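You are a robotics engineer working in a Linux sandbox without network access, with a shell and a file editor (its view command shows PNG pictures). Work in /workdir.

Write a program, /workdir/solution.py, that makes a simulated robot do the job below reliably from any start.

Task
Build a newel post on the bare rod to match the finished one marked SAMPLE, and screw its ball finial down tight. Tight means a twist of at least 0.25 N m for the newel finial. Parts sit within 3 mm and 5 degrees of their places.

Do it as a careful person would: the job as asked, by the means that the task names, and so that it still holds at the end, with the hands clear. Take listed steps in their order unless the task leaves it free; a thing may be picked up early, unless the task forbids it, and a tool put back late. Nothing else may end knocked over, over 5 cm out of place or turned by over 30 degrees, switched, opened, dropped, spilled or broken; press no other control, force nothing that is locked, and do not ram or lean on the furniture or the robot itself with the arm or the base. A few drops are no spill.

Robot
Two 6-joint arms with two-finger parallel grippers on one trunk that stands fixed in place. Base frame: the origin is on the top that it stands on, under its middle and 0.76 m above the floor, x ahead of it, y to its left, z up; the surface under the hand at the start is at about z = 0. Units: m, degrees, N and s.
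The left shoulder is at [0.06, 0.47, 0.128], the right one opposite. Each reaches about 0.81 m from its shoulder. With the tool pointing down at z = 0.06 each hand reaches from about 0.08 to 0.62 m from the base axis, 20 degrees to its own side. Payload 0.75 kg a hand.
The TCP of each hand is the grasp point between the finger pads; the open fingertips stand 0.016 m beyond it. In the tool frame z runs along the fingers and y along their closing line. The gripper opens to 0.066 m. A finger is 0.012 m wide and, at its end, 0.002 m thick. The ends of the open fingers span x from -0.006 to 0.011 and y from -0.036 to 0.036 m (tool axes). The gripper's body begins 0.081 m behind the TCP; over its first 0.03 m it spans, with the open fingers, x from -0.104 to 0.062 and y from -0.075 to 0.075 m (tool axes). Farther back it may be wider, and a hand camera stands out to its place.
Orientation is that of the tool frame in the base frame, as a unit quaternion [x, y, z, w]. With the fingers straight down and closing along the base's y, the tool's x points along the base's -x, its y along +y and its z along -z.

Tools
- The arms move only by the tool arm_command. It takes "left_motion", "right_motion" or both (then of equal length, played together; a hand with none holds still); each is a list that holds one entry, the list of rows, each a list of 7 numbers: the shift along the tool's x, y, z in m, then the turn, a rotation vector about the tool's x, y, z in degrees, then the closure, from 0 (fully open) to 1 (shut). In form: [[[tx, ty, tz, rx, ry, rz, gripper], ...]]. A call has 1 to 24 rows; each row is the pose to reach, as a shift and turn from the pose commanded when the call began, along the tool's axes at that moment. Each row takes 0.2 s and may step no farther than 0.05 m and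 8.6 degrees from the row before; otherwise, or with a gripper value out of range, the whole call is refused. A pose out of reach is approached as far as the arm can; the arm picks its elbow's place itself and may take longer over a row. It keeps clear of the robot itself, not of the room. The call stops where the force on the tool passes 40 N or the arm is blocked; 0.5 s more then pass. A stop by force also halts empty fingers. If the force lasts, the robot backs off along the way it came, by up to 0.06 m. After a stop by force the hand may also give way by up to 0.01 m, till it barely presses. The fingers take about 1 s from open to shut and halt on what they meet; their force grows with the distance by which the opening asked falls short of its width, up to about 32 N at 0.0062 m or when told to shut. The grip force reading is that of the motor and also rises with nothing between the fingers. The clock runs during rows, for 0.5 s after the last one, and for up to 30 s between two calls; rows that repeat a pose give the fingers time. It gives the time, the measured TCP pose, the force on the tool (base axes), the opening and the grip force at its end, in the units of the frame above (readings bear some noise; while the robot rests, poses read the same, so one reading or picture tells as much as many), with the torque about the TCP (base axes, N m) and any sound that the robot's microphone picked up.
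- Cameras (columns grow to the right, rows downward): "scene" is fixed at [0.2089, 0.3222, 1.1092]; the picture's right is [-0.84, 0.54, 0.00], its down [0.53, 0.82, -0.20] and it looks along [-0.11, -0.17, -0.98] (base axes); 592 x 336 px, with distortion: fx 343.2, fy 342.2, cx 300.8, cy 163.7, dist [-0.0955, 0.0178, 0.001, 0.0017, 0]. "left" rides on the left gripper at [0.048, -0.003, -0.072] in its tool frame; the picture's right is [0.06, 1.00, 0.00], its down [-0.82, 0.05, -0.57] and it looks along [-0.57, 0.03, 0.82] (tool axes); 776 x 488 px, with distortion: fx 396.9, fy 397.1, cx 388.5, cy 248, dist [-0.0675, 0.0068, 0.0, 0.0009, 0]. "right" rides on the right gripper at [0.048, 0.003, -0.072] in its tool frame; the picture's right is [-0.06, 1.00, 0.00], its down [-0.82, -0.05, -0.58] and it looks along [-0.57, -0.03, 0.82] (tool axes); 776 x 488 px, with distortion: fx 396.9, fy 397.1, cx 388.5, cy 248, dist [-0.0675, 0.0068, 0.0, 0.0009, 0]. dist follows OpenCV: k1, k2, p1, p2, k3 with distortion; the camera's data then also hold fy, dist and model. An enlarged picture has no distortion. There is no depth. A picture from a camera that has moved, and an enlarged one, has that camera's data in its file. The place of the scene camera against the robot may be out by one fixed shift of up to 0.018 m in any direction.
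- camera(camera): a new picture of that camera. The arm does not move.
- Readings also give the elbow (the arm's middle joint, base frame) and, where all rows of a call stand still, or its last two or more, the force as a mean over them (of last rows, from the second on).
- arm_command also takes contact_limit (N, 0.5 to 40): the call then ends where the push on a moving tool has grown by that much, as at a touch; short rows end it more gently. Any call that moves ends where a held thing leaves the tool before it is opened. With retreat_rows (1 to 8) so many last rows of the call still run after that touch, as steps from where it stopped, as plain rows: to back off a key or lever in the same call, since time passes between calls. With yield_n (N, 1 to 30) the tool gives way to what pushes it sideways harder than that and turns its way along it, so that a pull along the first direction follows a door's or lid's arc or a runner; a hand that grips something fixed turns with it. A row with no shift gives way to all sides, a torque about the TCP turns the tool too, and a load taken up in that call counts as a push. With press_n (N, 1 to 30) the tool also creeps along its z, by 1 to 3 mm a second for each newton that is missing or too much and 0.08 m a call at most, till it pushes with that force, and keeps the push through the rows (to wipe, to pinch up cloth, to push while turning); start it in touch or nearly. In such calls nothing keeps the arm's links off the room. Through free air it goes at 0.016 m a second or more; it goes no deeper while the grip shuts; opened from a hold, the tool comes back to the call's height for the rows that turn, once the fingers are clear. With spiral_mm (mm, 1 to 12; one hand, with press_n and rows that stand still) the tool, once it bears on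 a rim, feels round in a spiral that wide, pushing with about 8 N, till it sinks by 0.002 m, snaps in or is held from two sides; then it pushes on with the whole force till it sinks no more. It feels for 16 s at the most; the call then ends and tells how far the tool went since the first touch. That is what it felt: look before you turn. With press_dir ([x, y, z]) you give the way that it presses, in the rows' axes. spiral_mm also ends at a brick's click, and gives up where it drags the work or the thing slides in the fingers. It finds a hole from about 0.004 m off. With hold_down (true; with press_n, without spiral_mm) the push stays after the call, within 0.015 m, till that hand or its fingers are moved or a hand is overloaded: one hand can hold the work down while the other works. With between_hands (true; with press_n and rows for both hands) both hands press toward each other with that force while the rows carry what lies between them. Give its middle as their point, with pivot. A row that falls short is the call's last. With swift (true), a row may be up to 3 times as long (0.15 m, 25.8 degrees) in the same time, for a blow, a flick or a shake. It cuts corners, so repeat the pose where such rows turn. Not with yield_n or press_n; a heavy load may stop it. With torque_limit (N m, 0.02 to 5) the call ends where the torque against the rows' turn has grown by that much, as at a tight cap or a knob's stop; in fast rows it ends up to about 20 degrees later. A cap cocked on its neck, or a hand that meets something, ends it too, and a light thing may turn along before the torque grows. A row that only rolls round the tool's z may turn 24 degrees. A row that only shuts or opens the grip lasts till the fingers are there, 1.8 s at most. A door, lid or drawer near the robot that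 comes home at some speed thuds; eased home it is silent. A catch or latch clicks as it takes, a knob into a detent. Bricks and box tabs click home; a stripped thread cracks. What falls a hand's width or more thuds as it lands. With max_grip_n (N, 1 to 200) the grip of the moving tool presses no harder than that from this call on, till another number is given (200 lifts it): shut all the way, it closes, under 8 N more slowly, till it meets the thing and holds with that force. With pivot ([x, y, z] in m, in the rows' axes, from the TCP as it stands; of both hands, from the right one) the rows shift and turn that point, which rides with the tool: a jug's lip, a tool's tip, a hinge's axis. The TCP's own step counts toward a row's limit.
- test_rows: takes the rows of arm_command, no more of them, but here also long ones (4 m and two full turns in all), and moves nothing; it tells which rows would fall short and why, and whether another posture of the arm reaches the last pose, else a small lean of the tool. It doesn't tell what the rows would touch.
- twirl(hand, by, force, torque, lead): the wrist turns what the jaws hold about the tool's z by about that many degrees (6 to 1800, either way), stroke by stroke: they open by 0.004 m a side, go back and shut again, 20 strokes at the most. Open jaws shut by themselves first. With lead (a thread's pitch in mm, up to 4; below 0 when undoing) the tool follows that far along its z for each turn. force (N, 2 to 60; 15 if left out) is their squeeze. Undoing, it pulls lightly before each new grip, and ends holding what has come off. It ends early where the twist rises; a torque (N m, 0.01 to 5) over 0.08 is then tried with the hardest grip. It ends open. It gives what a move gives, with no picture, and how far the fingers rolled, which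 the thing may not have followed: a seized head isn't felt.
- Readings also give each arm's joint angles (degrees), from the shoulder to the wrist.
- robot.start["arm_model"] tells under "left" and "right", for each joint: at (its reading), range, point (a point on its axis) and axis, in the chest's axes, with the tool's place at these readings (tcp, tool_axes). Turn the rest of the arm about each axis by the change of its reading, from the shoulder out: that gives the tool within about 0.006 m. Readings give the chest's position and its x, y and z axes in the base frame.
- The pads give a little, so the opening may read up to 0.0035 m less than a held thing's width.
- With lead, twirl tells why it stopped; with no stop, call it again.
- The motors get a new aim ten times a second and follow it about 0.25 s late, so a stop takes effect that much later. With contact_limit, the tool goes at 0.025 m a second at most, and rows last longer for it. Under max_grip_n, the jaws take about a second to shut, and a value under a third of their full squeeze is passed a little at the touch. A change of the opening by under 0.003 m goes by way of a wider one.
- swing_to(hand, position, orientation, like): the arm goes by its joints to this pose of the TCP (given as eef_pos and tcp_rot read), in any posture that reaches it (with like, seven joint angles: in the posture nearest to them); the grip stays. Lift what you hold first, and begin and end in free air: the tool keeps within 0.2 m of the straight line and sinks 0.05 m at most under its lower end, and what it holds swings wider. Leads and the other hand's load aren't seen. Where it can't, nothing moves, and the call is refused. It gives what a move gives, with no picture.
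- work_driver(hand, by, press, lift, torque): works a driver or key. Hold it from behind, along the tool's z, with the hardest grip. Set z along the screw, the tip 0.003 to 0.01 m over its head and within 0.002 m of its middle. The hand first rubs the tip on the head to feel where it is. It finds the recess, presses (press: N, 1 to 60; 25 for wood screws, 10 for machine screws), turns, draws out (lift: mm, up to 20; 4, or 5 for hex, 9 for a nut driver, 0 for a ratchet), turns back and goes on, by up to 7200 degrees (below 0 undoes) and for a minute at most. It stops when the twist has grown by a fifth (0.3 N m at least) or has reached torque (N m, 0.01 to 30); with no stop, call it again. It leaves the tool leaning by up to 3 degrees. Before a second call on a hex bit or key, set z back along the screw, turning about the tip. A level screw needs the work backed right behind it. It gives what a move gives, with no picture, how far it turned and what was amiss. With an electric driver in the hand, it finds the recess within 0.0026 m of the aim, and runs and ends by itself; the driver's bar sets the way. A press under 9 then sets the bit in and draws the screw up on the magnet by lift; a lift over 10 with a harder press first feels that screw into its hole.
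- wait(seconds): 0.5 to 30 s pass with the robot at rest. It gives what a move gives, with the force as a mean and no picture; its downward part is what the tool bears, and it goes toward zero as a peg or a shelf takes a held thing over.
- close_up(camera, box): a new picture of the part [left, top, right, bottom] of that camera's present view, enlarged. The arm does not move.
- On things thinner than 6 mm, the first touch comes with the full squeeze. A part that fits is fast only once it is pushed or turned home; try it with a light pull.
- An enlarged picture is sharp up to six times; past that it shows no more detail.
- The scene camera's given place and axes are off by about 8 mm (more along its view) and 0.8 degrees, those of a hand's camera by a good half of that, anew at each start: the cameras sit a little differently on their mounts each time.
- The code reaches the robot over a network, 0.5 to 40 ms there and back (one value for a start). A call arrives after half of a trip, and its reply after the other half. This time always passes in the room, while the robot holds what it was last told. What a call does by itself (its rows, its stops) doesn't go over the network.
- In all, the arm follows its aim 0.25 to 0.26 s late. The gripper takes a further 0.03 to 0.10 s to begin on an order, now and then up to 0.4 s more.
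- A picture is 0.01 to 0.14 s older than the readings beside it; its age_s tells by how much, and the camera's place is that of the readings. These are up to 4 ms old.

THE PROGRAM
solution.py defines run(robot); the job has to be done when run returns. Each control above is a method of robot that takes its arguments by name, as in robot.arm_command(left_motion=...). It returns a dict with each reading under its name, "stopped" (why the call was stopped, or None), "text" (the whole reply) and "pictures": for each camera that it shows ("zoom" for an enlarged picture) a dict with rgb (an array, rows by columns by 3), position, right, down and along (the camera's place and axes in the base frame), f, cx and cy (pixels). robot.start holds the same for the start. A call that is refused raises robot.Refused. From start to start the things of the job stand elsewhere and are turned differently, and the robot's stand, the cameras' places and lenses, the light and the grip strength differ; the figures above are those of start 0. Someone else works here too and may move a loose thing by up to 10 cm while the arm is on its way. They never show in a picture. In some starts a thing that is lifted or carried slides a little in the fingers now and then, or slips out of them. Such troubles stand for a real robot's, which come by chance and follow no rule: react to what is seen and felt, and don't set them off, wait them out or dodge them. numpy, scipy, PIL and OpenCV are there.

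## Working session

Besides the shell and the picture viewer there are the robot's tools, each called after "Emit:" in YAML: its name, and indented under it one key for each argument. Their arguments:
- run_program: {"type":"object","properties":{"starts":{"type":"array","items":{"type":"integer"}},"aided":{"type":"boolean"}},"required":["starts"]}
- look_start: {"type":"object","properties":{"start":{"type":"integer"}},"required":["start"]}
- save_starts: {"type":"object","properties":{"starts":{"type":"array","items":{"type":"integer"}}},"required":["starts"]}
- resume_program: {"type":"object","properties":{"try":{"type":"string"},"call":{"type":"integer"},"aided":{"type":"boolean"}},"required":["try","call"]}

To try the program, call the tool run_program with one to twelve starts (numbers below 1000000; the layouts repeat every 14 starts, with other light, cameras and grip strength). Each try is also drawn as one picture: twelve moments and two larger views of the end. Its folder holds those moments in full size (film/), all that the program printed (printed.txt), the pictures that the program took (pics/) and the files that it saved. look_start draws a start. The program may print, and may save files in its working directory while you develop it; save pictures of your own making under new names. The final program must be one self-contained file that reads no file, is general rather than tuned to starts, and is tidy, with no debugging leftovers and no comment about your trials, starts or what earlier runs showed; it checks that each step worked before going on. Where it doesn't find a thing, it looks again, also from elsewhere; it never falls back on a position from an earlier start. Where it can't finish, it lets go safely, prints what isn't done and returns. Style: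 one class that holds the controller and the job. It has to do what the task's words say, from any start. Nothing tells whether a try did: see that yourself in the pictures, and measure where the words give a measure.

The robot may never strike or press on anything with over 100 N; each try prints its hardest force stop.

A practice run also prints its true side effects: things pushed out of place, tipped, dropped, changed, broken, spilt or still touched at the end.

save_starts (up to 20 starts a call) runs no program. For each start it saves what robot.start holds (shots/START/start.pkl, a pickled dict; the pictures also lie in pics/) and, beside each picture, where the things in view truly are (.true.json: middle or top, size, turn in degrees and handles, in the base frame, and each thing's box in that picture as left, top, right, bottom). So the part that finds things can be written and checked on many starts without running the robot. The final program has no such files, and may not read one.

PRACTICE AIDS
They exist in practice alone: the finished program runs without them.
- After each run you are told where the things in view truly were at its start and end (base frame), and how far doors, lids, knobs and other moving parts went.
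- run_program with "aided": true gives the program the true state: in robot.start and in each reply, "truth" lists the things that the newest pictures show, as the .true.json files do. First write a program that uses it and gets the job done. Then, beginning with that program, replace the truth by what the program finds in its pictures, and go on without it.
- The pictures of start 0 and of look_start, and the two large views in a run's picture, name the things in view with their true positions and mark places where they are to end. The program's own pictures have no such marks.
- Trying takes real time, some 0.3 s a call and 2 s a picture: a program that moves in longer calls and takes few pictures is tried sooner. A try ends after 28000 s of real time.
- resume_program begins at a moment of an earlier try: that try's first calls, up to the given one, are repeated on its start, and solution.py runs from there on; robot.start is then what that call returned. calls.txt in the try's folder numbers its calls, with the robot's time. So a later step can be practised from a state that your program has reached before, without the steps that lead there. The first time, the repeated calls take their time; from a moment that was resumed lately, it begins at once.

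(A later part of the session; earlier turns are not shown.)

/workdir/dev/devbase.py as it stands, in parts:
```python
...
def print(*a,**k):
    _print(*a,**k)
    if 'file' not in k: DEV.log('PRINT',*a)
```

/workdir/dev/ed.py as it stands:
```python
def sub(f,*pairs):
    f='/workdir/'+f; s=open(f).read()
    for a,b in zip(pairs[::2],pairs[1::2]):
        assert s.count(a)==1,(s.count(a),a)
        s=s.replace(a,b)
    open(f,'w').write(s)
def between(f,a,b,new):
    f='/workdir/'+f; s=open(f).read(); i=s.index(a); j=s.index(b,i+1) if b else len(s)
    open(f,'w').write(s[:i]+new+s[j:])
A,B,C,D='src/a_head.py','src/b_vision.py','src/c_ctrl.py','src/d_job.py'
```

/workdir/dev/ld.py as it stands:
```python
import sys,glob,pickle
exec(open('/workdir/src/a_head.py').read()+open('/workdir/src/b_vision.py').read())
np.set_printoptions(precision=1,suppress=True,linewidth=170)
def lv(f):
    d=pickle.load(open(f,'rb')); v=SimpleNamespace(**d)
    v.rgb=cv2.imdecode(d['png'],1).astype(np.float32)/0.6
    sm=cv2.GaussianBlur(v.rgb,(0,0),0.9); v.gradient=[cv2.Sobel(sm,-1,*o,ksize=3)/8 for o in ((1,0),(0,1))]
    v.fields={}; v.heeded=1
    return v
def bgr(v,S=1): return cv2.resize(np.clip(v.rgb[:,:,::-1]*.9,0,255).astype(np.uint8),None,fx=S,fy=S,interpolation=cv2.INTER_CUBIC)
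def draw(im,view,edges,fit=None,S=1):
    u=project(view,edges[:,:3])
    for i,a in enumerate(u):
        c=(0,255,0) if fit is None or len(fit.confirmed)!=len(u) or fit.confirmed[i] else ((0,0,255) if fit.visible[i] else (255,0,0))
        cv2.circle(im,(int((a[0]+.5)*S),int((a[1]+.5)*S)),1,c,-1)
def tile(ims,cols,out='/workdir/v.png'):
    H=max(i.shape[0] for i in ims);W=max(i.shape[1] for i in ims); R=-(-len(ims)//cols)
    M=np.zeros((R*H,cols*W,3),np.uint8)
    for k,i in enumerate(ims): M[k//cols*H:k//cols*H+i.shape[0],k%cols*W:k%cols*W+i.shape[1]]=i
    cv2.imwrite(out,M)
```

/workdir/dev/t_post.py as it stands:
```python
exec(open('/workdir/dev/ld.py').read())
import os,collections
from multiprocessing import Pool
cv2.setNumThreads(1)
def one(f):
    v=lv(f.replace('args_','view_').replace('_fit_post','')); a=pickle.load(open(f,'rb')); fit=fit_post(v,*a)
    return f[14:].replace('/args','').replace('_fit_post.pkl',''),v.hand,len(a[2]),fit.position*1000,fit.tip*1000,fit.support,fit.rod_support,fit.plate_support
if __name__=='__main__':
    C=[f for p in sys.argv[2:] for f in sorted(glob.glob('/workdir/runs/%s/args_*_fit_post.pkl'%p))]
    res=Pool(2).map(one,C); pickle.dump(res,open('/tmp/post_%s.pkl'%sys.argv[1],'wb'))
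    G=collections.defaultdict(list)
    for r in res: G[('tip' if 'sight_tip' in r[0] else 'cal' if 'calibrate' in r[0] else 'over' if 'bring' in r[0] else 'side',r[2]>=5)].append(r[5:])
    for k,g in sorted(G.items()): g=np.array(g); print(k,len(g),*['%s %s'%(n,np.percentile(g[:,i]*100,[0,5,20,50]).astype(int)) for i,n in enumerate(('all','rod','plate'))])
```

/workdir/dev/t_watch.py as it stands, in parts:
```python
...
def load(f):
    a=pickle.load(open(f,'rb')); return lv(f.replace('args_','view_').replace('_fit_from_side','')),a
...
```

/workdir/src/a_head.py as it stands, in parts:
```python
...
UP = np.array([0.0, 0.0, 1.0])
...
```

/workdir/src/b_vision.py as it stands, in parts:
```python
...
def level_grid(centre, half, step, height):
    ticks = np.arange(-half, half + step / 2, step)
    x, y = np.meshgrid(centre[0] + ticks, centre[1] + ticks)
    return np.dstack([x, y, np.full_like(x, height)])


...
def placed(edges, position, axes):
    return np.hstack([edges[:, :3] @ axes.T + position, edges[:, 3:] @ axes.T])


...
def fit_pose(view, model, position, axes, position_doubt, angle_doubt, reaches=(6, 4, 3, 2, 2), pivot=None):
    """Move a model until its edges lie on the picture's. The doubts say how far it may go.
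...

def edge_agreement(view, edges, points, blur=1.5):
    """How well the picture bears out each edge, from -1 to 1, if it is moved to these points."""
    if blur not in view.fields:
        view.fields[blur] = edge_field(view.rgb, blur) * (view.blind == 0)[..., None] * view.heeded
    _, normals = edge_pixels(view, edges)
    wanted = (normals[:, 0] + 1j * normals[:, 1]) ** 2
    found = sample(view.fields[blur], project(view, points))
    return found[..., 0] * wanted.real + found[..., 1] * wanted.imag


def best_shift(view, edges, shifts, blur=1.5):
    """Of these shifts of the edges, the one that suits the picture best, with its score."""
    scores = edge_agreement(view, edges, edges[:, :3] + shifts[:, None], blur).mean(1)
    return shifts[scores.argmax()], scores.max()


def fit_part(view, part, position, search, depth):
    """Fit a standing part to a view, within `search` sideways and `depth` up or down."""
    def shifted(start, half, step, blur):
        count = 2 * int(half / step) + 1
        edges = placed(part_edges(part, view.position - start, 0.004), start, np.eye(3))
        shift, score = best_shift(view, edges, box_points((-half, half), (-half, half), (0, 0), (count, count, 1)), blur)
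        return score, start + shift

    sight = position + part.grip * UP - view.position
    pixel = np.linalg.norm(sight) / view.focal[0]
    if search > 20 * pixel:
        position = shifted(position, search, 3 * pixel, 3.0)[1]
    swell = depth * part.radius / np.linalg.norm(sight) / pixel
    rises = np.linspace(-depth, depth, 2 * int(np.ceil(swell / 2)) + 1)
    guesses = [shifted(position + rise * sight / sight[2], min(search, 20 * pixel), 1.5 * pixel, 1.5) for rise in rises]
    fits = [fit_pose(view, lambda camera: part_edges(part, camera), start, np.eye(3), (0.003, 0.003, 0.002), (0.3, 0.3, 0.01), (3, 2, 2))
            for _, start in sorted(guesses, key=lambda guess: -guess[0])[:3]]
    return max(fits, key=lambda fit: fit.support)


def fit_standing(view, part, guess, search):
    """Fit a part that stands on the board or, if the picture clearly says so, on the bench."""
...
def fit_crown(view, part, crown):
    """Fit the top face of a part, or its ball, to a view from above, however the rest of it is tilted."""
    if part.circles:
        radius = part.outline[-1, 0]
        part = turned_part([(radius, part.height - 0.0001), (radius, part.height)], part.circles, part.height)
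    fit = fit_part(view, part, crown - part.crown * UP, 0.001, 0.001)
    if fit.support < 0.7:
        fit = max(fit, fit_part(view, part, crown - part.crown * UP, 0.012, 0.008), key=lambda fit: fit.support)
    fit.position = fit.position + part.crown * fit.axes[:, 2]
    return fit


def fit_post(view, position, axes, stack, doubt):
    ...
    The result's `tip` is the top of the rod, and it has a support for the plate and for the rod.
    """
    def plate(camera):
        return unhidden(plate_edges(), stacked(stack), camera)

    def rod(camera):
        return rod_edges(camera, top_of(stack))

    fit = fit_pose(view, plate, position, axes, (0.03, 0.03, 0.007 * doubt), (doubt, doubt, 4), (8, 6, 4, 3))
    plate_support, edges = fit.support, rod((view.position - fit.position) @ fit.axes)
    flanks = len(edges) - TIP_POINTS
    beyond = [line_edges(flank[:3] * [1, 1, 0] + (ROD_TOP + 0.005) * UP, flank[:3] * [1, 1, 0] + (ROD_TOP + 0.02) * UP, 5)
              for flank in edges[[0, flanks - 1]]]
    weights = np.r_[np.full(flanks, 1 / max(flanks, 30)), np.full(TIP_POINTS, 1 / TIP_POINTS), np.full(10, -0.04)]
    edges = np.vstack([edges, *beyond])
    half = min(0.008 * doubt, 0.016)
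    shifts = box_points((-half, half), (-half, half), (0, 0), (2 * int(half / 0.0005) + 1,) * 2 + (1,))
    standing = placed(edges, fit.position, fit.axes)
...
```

```bash
cd /workdir && cat > /tmp/p6.py <<'E'
exec(open('/workdir/dev/ed.py').read())
sub(B,'''    fit = fit_pose(view, plate, position, axes, (0.03, 0.03, 0.007 * doubt), (doubt, doubt, 4), (8, 6, 4, 3))
''','''    edges = placed(plate((view.position - position) @ axes), position, axes)
    shift, _ = best_shift(view, edges, level_grid([0, 0], 0.02, 0.001, 0).reshape(-1, 3))
    fit = fit_pose(view, plate, position + shift, axes, (0.03, 0.03, 0.007 * doubt), (doubt, doubt, 4), (6, 4, 3))
''')
E
python3 /tmp/p6.py; python3 dev/t_post.py new '02[456]_*'; cat > /tmp/c.py <<'E'
import pickle,numpy as np
np.set_printoptions(precision=1,suppress=True)
o,n=(pickle.load(open('/tmp/post_%s.pkl'%k,'rb')) for k in ('old','new'))
for a,b in zip(o,n):
    if np.linalg.norm(a[4]-b[4])>2.5 or b[7]<.8: print(a[0][:34],a[1][0],a[2],a[4],b[4],'%.2f %.2f -> %.2f %.2f'%(a[6],a[7],b[6],b[7]))
E
python3 /tmp/c.py
```

```text
('cal', False) 48 all [36 40 94 97] rod [21 26 91 97] plate [41 54 92 97]
('over', False) 35 all [82 82 84 86] rod [54 58 63 76] plate [83 89 92 96]
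('over', True) 13 all [75 76 77 85] rod [16 36 56 59] plate [94 94 95 97]
('side', False) 85 all [74 77 80 85] rod [33 37 57 71] plate [81 84 91 96]
('side', True) 102 all [78 83 86 89] rod [16 48 58 67] plate [89 94 96 98]
('tip', False) 50 all [83 87 90 95] rod [74 79 87 93] plate [85 87 92 97]
('tip', True) 13 all [90 92 94 95] rod [81 84 87 91] plate [94 95 96 97]
024_start5_009_calibrate r 0 [158.7  -2.9 256.5] [159.1  -3.1 256.2] 0.98 1.00 -> 1.00 0.44
024_start5_011_calibrate r 0 [156.5  -0.6 254.7] [161.8  57.2 235.2] 0.95 0.99 -> 0.24 0.56
024_start5_301_bring_over_rod r 6 [156.5 -13.1 235.1] [153.6 -14.8 235. ] 0.59 0.99 -> 0.59 0.99
025_start0_234_is_fitted-watch_pos r 4 [140.7 -14.1 235.8] [142.7 -16.6 235.9] 0.50 0.96 -> 0.47 0.96
025_start5_011_calibrate r 0 [156.4  -0.2 254.8] [161.7  59.  234.8] 0.96 1.00 -> 0.30 0.54
026_start5_009_calibrate r 0 [158.8  -2.9 256.4] [153.3   0.2 221. ] 0.94 1.00 -> 0.49 0.42
026_start5_011_calibrate r 0 [156.3  -0.1 254.9] [161.8  58.6 235.2] 0.95 0.99 -> 0.25 0.56
026_start5_318_watch_post r 6 [153.3 -14.7 236.3] [155.7 -12.9 236.2] 0.57 1.00 -> 0.61 1.00
026_start6_019_calibrate l 0 [147.3 -18.5 253.3] [132.6 -64.  241.3] 0.98 0.98 -> 0.31 0.61
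026_start6_340_tighten-tighten-wat l 6 [150.6  -4.8 242.4] [153.3 -21.8 240.9] 0.44 0.67 -> 0.80 0.98
026_start6_346_is_fitted-watch_pos l 6 [151.1  -9.3 243.4] [153.8 -22.1 241.1] 0.62 0.68 -> 0.68 0.98
026_start6_349_tighten-tighten-wat l 6 [154.   -4.8 243.9] [153.4 -22.2 241.1] 0.60 0.68 -> 0.75 0.97
026_start6_355_is_fitted-watch_pos l 6 [151.6  -7.5 243.7] [153.2 -22.  241. ] 0.66 0.69 -> 0.77 0.98
026_start6_358_tighten-tighten-wat l 6 [153.6  -5.2 242.3] [153.1 -21.7 241.1] 0.60 0.68 -> 0.82 0.97
026_start6_364_is_fitted-watch_pos l 6 [153.1  -6.4 243.2] [153.5 -22.1 240.7] 0.62 0.69 -> 0.82 0.98
026_start6_367_tighten-tighten-wat l 6 [154.3  -5.  243.9] [153.1 -22.3 241.1] 0.61 0.68 -> 0.75 0.97
026_start6_474_tighten-tighten-wat l 6 [159.5  -9.6 244.5] [155.6 -22.5 240.1] 0.86 0.69 -> 0.39 0.97
026_start6_483_tighten-tighten-wat l 6 [158.  -10.8 244. ] [155.6 -22.5 239.6] 0.86 0.69 -> 0.33 0.97
026_start7_353_tighten-tighten-wat l 6 [164.7  -9.1 244.3] [164.7 -25.1 241.6] 0.63 0.67 -> 0.89 0.97
026_start7_364_tighten-tighten-wat l 6 [164.7  -8.1 242.7] [164.  -24.3 241.3] 0.64 0.68 -> 0.75 0.94
026_start7_373_tighten-tighten-wat l 6 [164.6  -8.2 243.4] [164.3 -24.6 241.2] 0.70 0.68 -> 0.80 0.98
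026_start7_382_tighten-tighten-wat l 6 [165.3  -7.8 243.3] [164.2 -24.8 241.1] 0.65 0.68 -> 0.77 0.97
026_start7_391_tighten-tighten-wat l 6 [164.8  -8.  243.3] [164.  -24.7 241.3] 0.66 0.69 -> 0.75 0.97
026_start7_400_tighten-tighten-wat l 6 [163.3  -9.9 243.9] [164.3 -24.6 241.2] 0.53 0.69 -> 0.73 0.96
026_start8_010_calibrate r 0 [141.7 -30.  224.1] [188.4 -13.4 228.5] 0.90 0.98 -> 0.22 0.59
```

```bash
cd /workdir && cat > /tmp/p7.py <<'E'
exec(open('/workdir/dev/ed.py').read())
sub(B,'''    fit = fit_pose(view, plate, position + shift, axes, (0.03, 0.03, 0.007 * doubt), (doubt, doubt, 4), (6, 4, 3))
''','''    fit = best_fit(fit_pose(view, plate, start, axes, (0.03, 0.03, 0.007 * doubt), (doubt, doubt, 4), (8, 6, 4, 3))
                   for start in (position, position + shift))
''','''def edge_agreement(''','''def best_fit(fits):
    return max(fits, key=lambda fit: fit.support)


def edge_agreement(''','''    return max(fits, key=lambda fit: fit.support)


def fit_standing''','''    return best_fit(fits)


def fit_standing''','fit = max(fit, fit_part(view, part, crown - part.crown * UP, 0.012, 0.008), key=lambda fit: fit.support)','fit = best_fit([fit, fit_part(view, part, crown - part.crown * UP, 0.012, 0.008)])')
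E
python3 /tmp/p7.py; python3 dev/t_post.py new '02[456]_*'; python3 /tmp/c.py | grep -v "start[67]_[34]"; grep -h fit_tip runs/026*/dev.log | awk '{print $NF}' | sort -n | awk '{printf "%s ",$1}' | cut -c1-400; echo; grep -h fit_crown runs/026*/dev.log | awk '{print $NF}' | sort -n | awk '{printf "%s ",$1}' | cut -c1-300; echo; grep -E "WATCH|fit_from_side|fit_crown" runs/026*/dev.log | awk '/fit_crown/{c=$0;next} /fit_from_side/{s=$(NF-2);next} /WATCH/{print $0,s,c;next}' | sed 's/WATCH //; s/array//; s/runs.026_//g;s/.dev.log//g; s/start.:[0-9]* fit_crown//;s/\[ */[/g; s/  */ /g' | python3 -c "
import sys,re
for l in sys.stdin:
    v=[[float(x) for x in re.split('[ ,]+',m.strip()) if x] for m in re.findall(r'\[([^\]]*)\]',l)]
    if max(map(abs,v[0]))>1.2 or max(map(abs,v[1]))>2.5 or max(abs(a-b) for a,b in zip(v[3],v[4]))>2 or 'False' in l: print(l.strip())
"
```

```text
('cal', False) 48 all [92 93 96 97] rod [81 89 94 97] plate [88 92 97 98]
('over', False) 35 all [80 82 84 86] rod [54 57 62 76] plate [84 89 92 96]
('over', True) 13 all [76 77 79 85] rod [16 35 55 60] plate [94 94 95 97]
('side', False) 85 all [74 76 79 85] rod [33 37 57 71] plate [81 84 92 96]
('side', True) 102 all [78 82 86 89] rod [16 42 58 67] plate [89 94 96 98]
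('tip', False) 50 all [83 87 90 95] rod [74 79 87 93] plate [85 87 92 97]
('tip', True) 13 all [90 92 94 95] rod [81 84 87 91] plate [94 95 96 97]
0.31 0.32 0.34 0.35 0.38 0.38 0.38 0.38 0.39 0.39 0.39 0.40 0.40 0.40 0.44 0.45 0.46 0.47 0.50 0.51 0.53 0.54 0.55 0.55 0.56 0.57 0.57 0.58 0.59 0.59 0.59 0.59 0.60 0.60 0.61 0.61 0.61 0.62 0.62 0.62 0.64 0.64 0.65 0.65 0.65 0.66 0.66 0.66 0.66 0.67 0.67 0.68 0.68 0.68 0.68 0.68 0.69 0.69 0.69 0.70 0.71 0.71 0.71 0.72 0.72 0.72 0.72 0.72 0.72 0.72 0.73 0.73 0.74 0.74 0.74 0.74 0.75 0.76 0.76 0.77 

0.64 0.68 0.68 0.70 0.70 0.70 0.70 0.70 0.71 0.71 0.71 0.71 0.72 0.72 0.72 0.72 0.72 0.73 0.73 0.73 0.73 0.74 0.75 0.75 0.76 0.77 0.77 0.78 0.78 0.78 0.80 0.81 0.84 0.84 0.85 0.85 0.85 0.87 0.87 0.88 0.88 0.88 0.88 0.90 0.90 0.91 0.92 0.92 0.94 0.95 0.95 0.96 0.96 0.97 0.97 0.97 0.97 0.98 0.98 0.98 

start5:50 True corr [-1.5 -0.7 -0.6] tip [-2.4 -1.1 1. ] [0.8 -1.7 -0. ] foot-tip [1.6 0.3 21.3] tilt 1.8 true (([-2., -1., 20.]), 2) 0.57 [-2.1 -1. -0.6] 0.74
start5:299 True corr [0.4 0.4 -0.7] tip [-0.4 -0.4 -0.7] [4.2 -3.9 0. ] foot-tip [0.1 -1.2 -2.7] tilt 4.6 true (([0., -3., -5.]), 5) 0.43 [-0.7 -0.8 -0.7] 0.85
start5:339 True corr [-0.1 -0.1 -0. ] tip [-0.4 -0.4 3.5] [-0.1 0.1 0. ] foot-tip [2. -1.3 18. ] tilt 0.4 true (([1., -1., 17.]), 1) 0.72 [-0. 0.1 -2.8] 0.84
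start7:104 True corr [-0. -0. -0.] tip [-0.7 -0.7 -2.6] [-0. 0. -0.] foot-tip [0.5 -1.3 20.4] tilt 0.6 true (([0., -2., 20.]), 0) 0.84 [-0. 0.2 -0.3] 0.73
start7:259 True corr [0.8 1.1 -1.1] tip [0. 0.1 -0.9] [3. -2.3 0. ] foot-tip [-0.3 -0.2 -9.8] tilt 3.5 true (([-1., -1., -12.]), 3) 0.72 [-1. -1.3 -1.2] 0.70
```

```bash
cd /workdir && ls && wc -l src/*.py && cat mk.sh && cat src/a_head.py
```

```text
__pycache__
dev
m_scene.png
mk.sh
pics
runs
shots
solution.py
src
start0
v.png
v1.png
  255 src/a_head.py
  519 src/b_vision.py
  329 src/c_ctrl.py
  556 src/d_job.py
    3 src/z_tail.py
 1662 total
#!/bin/bash
cd /workdir
if [ -n "$1" ]; then cat src/[a-y]*.py dev/devbase.py $1 > solution.py; else cat src/*.py > solution.py; fi
python3 -m py_compile solution.py
"""Build a newel post on the bare rod to match the sample, and screw its finial tight.

One hand carries the parts with its fingers leaning, so that its camera looks straight down
and the rod passes the gripper while a part is lowered to its seat. The hand that reaches
over the rod upright then turns the finial down. Lengths are in metres, angles in degrees.
"""
import contextlib
import functools
import itertools
from types import SimpleNamespace

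import cv2
import numpy as np
from scipy.optimize import least_squares, linear_sum_assignment
from scipy.spatial.distance import cdist
from scipy.spatial.transform import Rotation

UP = np.array([0.0, 0.0, 1.0])

# The arm: link lengths, joint ranges, and how far a joint rests from its command.
ELBOW_OFFSET, UPPER_ARM, FOREARM, WRIST_TO_TCP, LINK_RADIUS = 0.06, 0.30, 0.30, 0.20, 0.033
LEAST_REACH = 0.188
JOINT_LOW = np.array([-175.0, -104.0, 2.0, -175.0, -105.0, -175.0])
JOINT_HIGH = np.array([175.0, 70.0, 178.0, 175.0, 126.0, 175.0])
JOINT_PLAY = np.array([0.13, 0.92, 0.50, 0.13, 0.20, 0.18])
JOINT_SAG = np.array([0.0, -1.13, -0.45, 0.0, 0.0, 0.0])
JOINT_SCATTER = np.array([0.09, 0.14, 0.21, 0.16, 0.18, 0.14])
SAG_PER_METRE = np.array([0.4, 3.0, 2.0, 1.0, 1.0, 1.0])
FULL_OPENING = 0.066
PAD_X = 0.0025
PINCH = np.array([PAD_X, 0.0, 0.009])
BALL_DEPTH = 0.006

# The robot's own mast and arm bases, as upright cylinders (x, y, radius, top, rounding of the top).
# The mast is taken stouter than it is, since a hand knows its place against it only to a centimetre.
ROBOT_POSTS = [(0.0, 0.0, 0.055, 0.04, 0.0), (0.0, 0.0, 0.042, 0.09, 0.0), (0.0, 0.0, 0.032, 1.0, 0.0),
               (0.06, 0.47, 0.105, 0.025, 0.0), (0.06, 0.47, 0.075, 0.16, 0.0),
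               (0.06, -0.47, 0.105, 0.025, 0.0), (0.06, -0.47, 0.075, 0.16, 0.0)]

# Outline of a fingertip in tool axes (y from the inner face), as the hand camera sees it.
FINGER_OUTLINE = np.array([[0.0147, 0.0050, -0.010], [0.0077, 0.0002, 0.016],
                           [-0.0027, 0.0002, 0.016], [-0.0096, 0.0019, -0.006]])

# The foot plate with its rod, and the board that the parts wait on.
PLATE_HALF, PLATE_TOP, FIRST_SEAT, BOLT_OFFSET, BOLT_RADIUS = 0.07, 0.008, 0.010, 0.0542, 0.0054
ROD_RADIUS, ROD_TIP_RADIUS, ROD_TOP, TIP_POINTS = 0.005, 0.004, 0.237, 24
BOARD_TOP, BORE_RIM, POST_RADIUS = 0.015, 0.0075, 0.03
THREAD_PITCH, THREAD_START, FINIAL_START, TIGHT_TORQUE = 0.0015, 0.2153, 0.234, 0.25

# The lean of the fingers that lets the rod pass the gripper, and a height that clears both posts.
THREADING_LEAN, CLEAR_HEIGHT = 44, 0.36
ATTEMPTS = 6

# Lengths of confirmed edge that hint at a part, and that leave no doubt of it.
FAINT, PLAIN = 0.035, 0.07

# Where a hand looks for things on its own side of the bench, the nearest place first.
SEARCH_SPOTS = [(0.12, 0.17), (0.14, 0.28), (0.2, 0.05), (0.26, 0.22), (0.06, 0.14), (0.3, 0.0)]


def turned_part(outline, circles, grip, brass=False):
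    """A part of revolution: outline and crisp circles as (radius, height), and where to hold it.

    Its crown is the height of the point that shows best from above.
    """
    outline = np.array(outline, float)
    return SimpleNamespace(outline=outline, circles=circles, grip=grip, brass=brass,
                           radius=outline[:, 0].max(), height=outline[-1, 1],
                           crown=outline[-1, 1] if circles else grip)


def ball_outline(radius, middle, latitude):
    """Outline of a ball from this latitude up to its top."""
    angles = np.radians(np.linspace(latitude, 90, 21))
    return list(zip(radius * np.cos(angles), middle + radius * np.sin(angles)))


FINIAL = "finial"
PARTS = {
    "foot cover": turned_part(
        [(0.030, 0.0003), (0.030, 0.0140), (0.0263, 0.0144), (0.0263, 0.0181), (0.0225, 0.0185),
         (0.0225, 0.022)], [(BORE_RIM, 0.022), (0.0222, 0.022), (0.026, 0.0182)], 0.009),
    "tube": turned_part(
        [(0.019, 0.0), (0.019, 0.055)], [(BORE_RIM, 0.055), (0.019, 0.055)], 0.035),
    "collar": turned_part(
        [(0.0255, 0.0003), (0.0255, 0.0128), (0.0217, 0.0132), (0.0217, 0.016)],
        [(BORE_RIM, 0.016), (0.0214, 0.016)], 0.009, brass=True),
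    "urn": turned_part(
        [(0.018, 0.0), (0.0172, 0.005), (0.0142, 0.011), (0.021, 0.0183), (0.0275, 0.029), (0.0288, 0.036),
         (0.0288, 0.040), (0.0257, 0.0465), (0.018, 0.053), (0.018, 0.060)],
        [(BORE_RIM, 0.060), (0.018, 0.060)], 0.037),
    "bead": turned_part(
        [(0.0135, 0.0), (0.0186, 0.004), (0.0223, 0.009), (0.0242, 0.0135), (0.026, 0.0165), (0.0249, 0.0198),
         (0.0267, 0.023), (0.0249, 0.0262), (0.026, 0.0295), (0.0242, 0.0325), (0.0223, 0.037), (0.0186, 0.042),
         (0.0135, 0.046)], [(BORE_RIM, 0.046)], 0.023, brass=True),
    "neck ring": turned_part(
        [(0.022, 0.0003), (0.022, 0.0128), (0.0187, 0.0132), (0.0187, 0.016)],
        [(BORE_RIM, 0.016), (0.0184, 0.016)], 0.009),
    FINIAL: turned_part(
        [(0.0152, 0.0), (0.0152, 0.0068), (0.0122, 0.008)] + ball_outline(0.0236, 0.0357, -61),
        [], 0.0357),
}


def top_of(stack):
    """The height that these parts come to on the plate."""
    return FIRST_SEAT + sum(PARTS[name].height for name in stack)


def stacked(stack):
    """The rod with these parts on it, from the plate up, as one part."""
    outlines = [PARTS[name].outline * [1, 0.9999] + [0, top_of(stack[:i])] for i, name in enumerate(stack)]
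    if FINIAL not in stack:
        outlines.append([(ROD_RADIUS, top_of(stack)), (ROD_RADIUS, ROD_TOP)])
    return turned_part(np.vstack(outlines), [], 0.0)


# ---------------------------------------------------------------- geometry

def turn(axis, degrees):
    """The rotation matrix about the x, y or z axis."""
    i, j = {"x": (1, 2), "y": (2, 0), "z": (0, 1)}[axis]
    matrix = np.eye(3)
    matrix[i, i] = matrix[j, j] = np.cos(np.radians(degrees))
    matrix[j, i] = np.sin(np.radians(degrees))
    matrix[i, j] = -matrix[j, i]
    return matrix


def from_rotvec(degrees):
    return Rotation.from_rotvec(degrees, degrees=True).as_matrix()


def to_rotvec(matrix):
    return Rotation.from_matrix(matrix).as_rotvec(degrees=True)


def unit(vector):
    return vector / (np.linalg.norm(vector, axis=-1, keepdims=True) + 1e-12)


def heading(azimuth):
    return np.array([np.cos(np.radians(azimuth)), np.sin(np.radians(azimuth)), 0.0])


def bearing(vector):
    return np.degrees(np.arctan2(vector[1], vector[0]))


def fan(step, widest):
    """Angles to both sides of 0, the smallest first."""
    return sorted(range(-widest, widest + 1, step), key=abs)


def straight_line(start, end, step, angle):
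    """Poses on the straight way between two poses, at most this step and this angle apart."""
    spin = to_rotvec(start[1].T @ end[1])
    count = int(max(np.linalg.norm(end[0] - start[0]) / step, np.linalg.norm(spin) / angle)) + 1
    return [(start[0] + (end[0] - start[0]) * t, start[1] @ from_rotvec(spin * t))
            for t in np.arange(1, count + 1) / count]


def leaning_tool(azimuth, lean):
    """Tool axes with level jaws, the fingers leaning toward the azimuth and the camera on top."""
    return turn("z", azimuth) @ turn("y", 180 - lean) @ turn("z", 180)


def tool_angles(tool):
    """The azimuth and the lean of a tool with level jaws."""
    azimuth = bearing(np.cross(UP, tool[:, 1]))
    return azimuth, np.degrees(np.arctan2(tool[:, 2] @ heading(azimuth), -tool[2, 2]))


def forward_kinematics(arm, q):
    axes = turn("z", arm.sense * q[0]) @ turn("y", q[1])
    point = arm.shoulder + axes @ [ELBOW_OFFSET, 0, UPPER_ARM]
    axes = axes @ turn("y", q[2])
    point = point + FOREARM * axes[:, 2]
    axes = axes @ turn("z", arm.sense * q[3]) @ turn("y", q[4]) @ turn("z", arm.sense * q[5])
    return point + WRIST_TO_TCP * axes[:, 2], axes


def inverse_kinematics(arm, point, axes, margin=0.0):
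    """Joint angles with the wrist bent forward, or None where the pose is out of reach."""
    wrist = point - WRIST_TO_TCP * axes[:, 2] - arm.shoulder
    reach, upper = np.linalg.norm(wrist), np.hypot(ELBOW_OFFSET, UPPER_ARM)
    if reach > upper + FOREARM - 0.001 - 0.002 * margin:
        return None
    crook = np.degrees(np.arctan2(ELBOW_OFFSET, UPPER_ARM))
    at_shoulder = np.degrees(np.arccos((upper**2 + reach**2 - FOREARM**2) / (2 * upper * reach)))
    at_elbow = np.degrees(np.arccos((upper**2 + FOREARM**2 - reach**2) / (2 * upper * FOREARM)))
    waist = bearing(wrist)
    shoulder = np.degrees(np.arctan2(np.hypot(*wrist[:2]), wrist[2])) - at_shoulder - crook
    elbow = 180 - at_elbow + crook
    rest = (turn("z", waist) @ turn("y", shoulder + elbow)).T @ axes
    q = np.array([arm.sense * waist, shoulder, elbow, arm.sense * bearing(rest[:, 2]),
                  np.degrees(np.arccos(np.clip(rest[2, 2], -1, 1))),
                  arm.sense * bearing([-rest[2, 0], rest[2, 1]])])
    return q if np.all(q > JOINT_LOW + margin) and np.all(q < JOINT_HIGH - margin) else None


def box_points(x, y, z, counts):
    grids = [np.linspace(*span, count) for span, count in zip((x, y, z), counts)]
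    return np.stack(np.meshgrid(*grids), -1).reshape(-1, 3)


def surface_points(part):
    """Points on a cylinder round the part, in its own axes."""
    return np.array([part.radius * heading(angle) + height * UP
                     for angle in range(0, 360, 30) for height in (0, part.height)])


@functools.cache
def finger_points(opening):
    """Points over both fingers, in tool axes."""
    points = [(x, side * (opening / 2 + y), 0.016 - 0.068 * t)
              for t in np.linspace(0, 1, 9) for side in (-1, 1)
              for x in (-0.003 - 0.023 * t, PAD_X, 0.008 + 0.020 * t)
              for y in (0.004 * t, 0.003 + 0.010 * t + 0.014 * t * t)]
    roots = [box_points((-0.022, 0.022), (side * opening / 2, side * (opening / 2 + 0.028)),
                        (-0.081, -0.05), (3, 3, 3)) for side in (-1, 1)]
    return np.vstack([points] + roots)


HAND_BODY = np.vstack([
    box_points((-0.032, 0.024), (-0.075, 0.075), (-0.111, -0.081), (4, 11, 2)),
    box_points((-0.035, 0.024), (-0.035, 0.035), (-0.23, -0.11), (3, 4, 7)),
    box_points((0.044, 0.062), (-0.012, 0.012), (-0.090, -0.070), (2, 3, 2)),
    [(x, y, z) for y in (-0.023, 0.0, 0.023)
     for x, z in ((-0.103, -0.094), (-0.113, -0.116), (-0.084, -0.103), (-0.064, -0.112))]])


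def link_points(arm, q):
    """Points along the middle of the upper arm and the forearm."""
    upper = turn("z", arm.sense * q[0]) @ turn("y", q[1])
    elbow = arm.shoulder + upper @ [ELBOW_OFFSET, 0, UPPER_ARM]
    return np.vstack([arm.shoulder + np.outer(np.linspace(0.15, UPPER_ARM, 6), upper[:, 2]),
                      elbow + np.outer(np.linspace(0, FOREARM, 11), (upper @ turn("y", q[2]))[:, 2])])


def gap_to_posts(points, posts):
    """Least distance from the points to upright cylinders given as (x, y, radius, top, rounding)."""
    x, y, radius, top, rounding = np.asarray(posts, float).T
    sideways = np.hypot(points[:, :1] - x, points[:, 1:2] - y) - radius + rounding
    above = points[:, 2:] - top + rounding
    outside = np.hypot(np.maximum(sideways, 0), np.maximum(above, 0))
    return (outside + np.minimum(np.maximum(sideways, above), 0) - rounding).min()


def cylinder_round(name, foot):
    """An upright cylinder that takes in a standing part."""
    part = PARTS[name]
    return (*foot[:2], part.radius, foot[2] + part.height, part.radius if name == FINIAL else 0.0)
```

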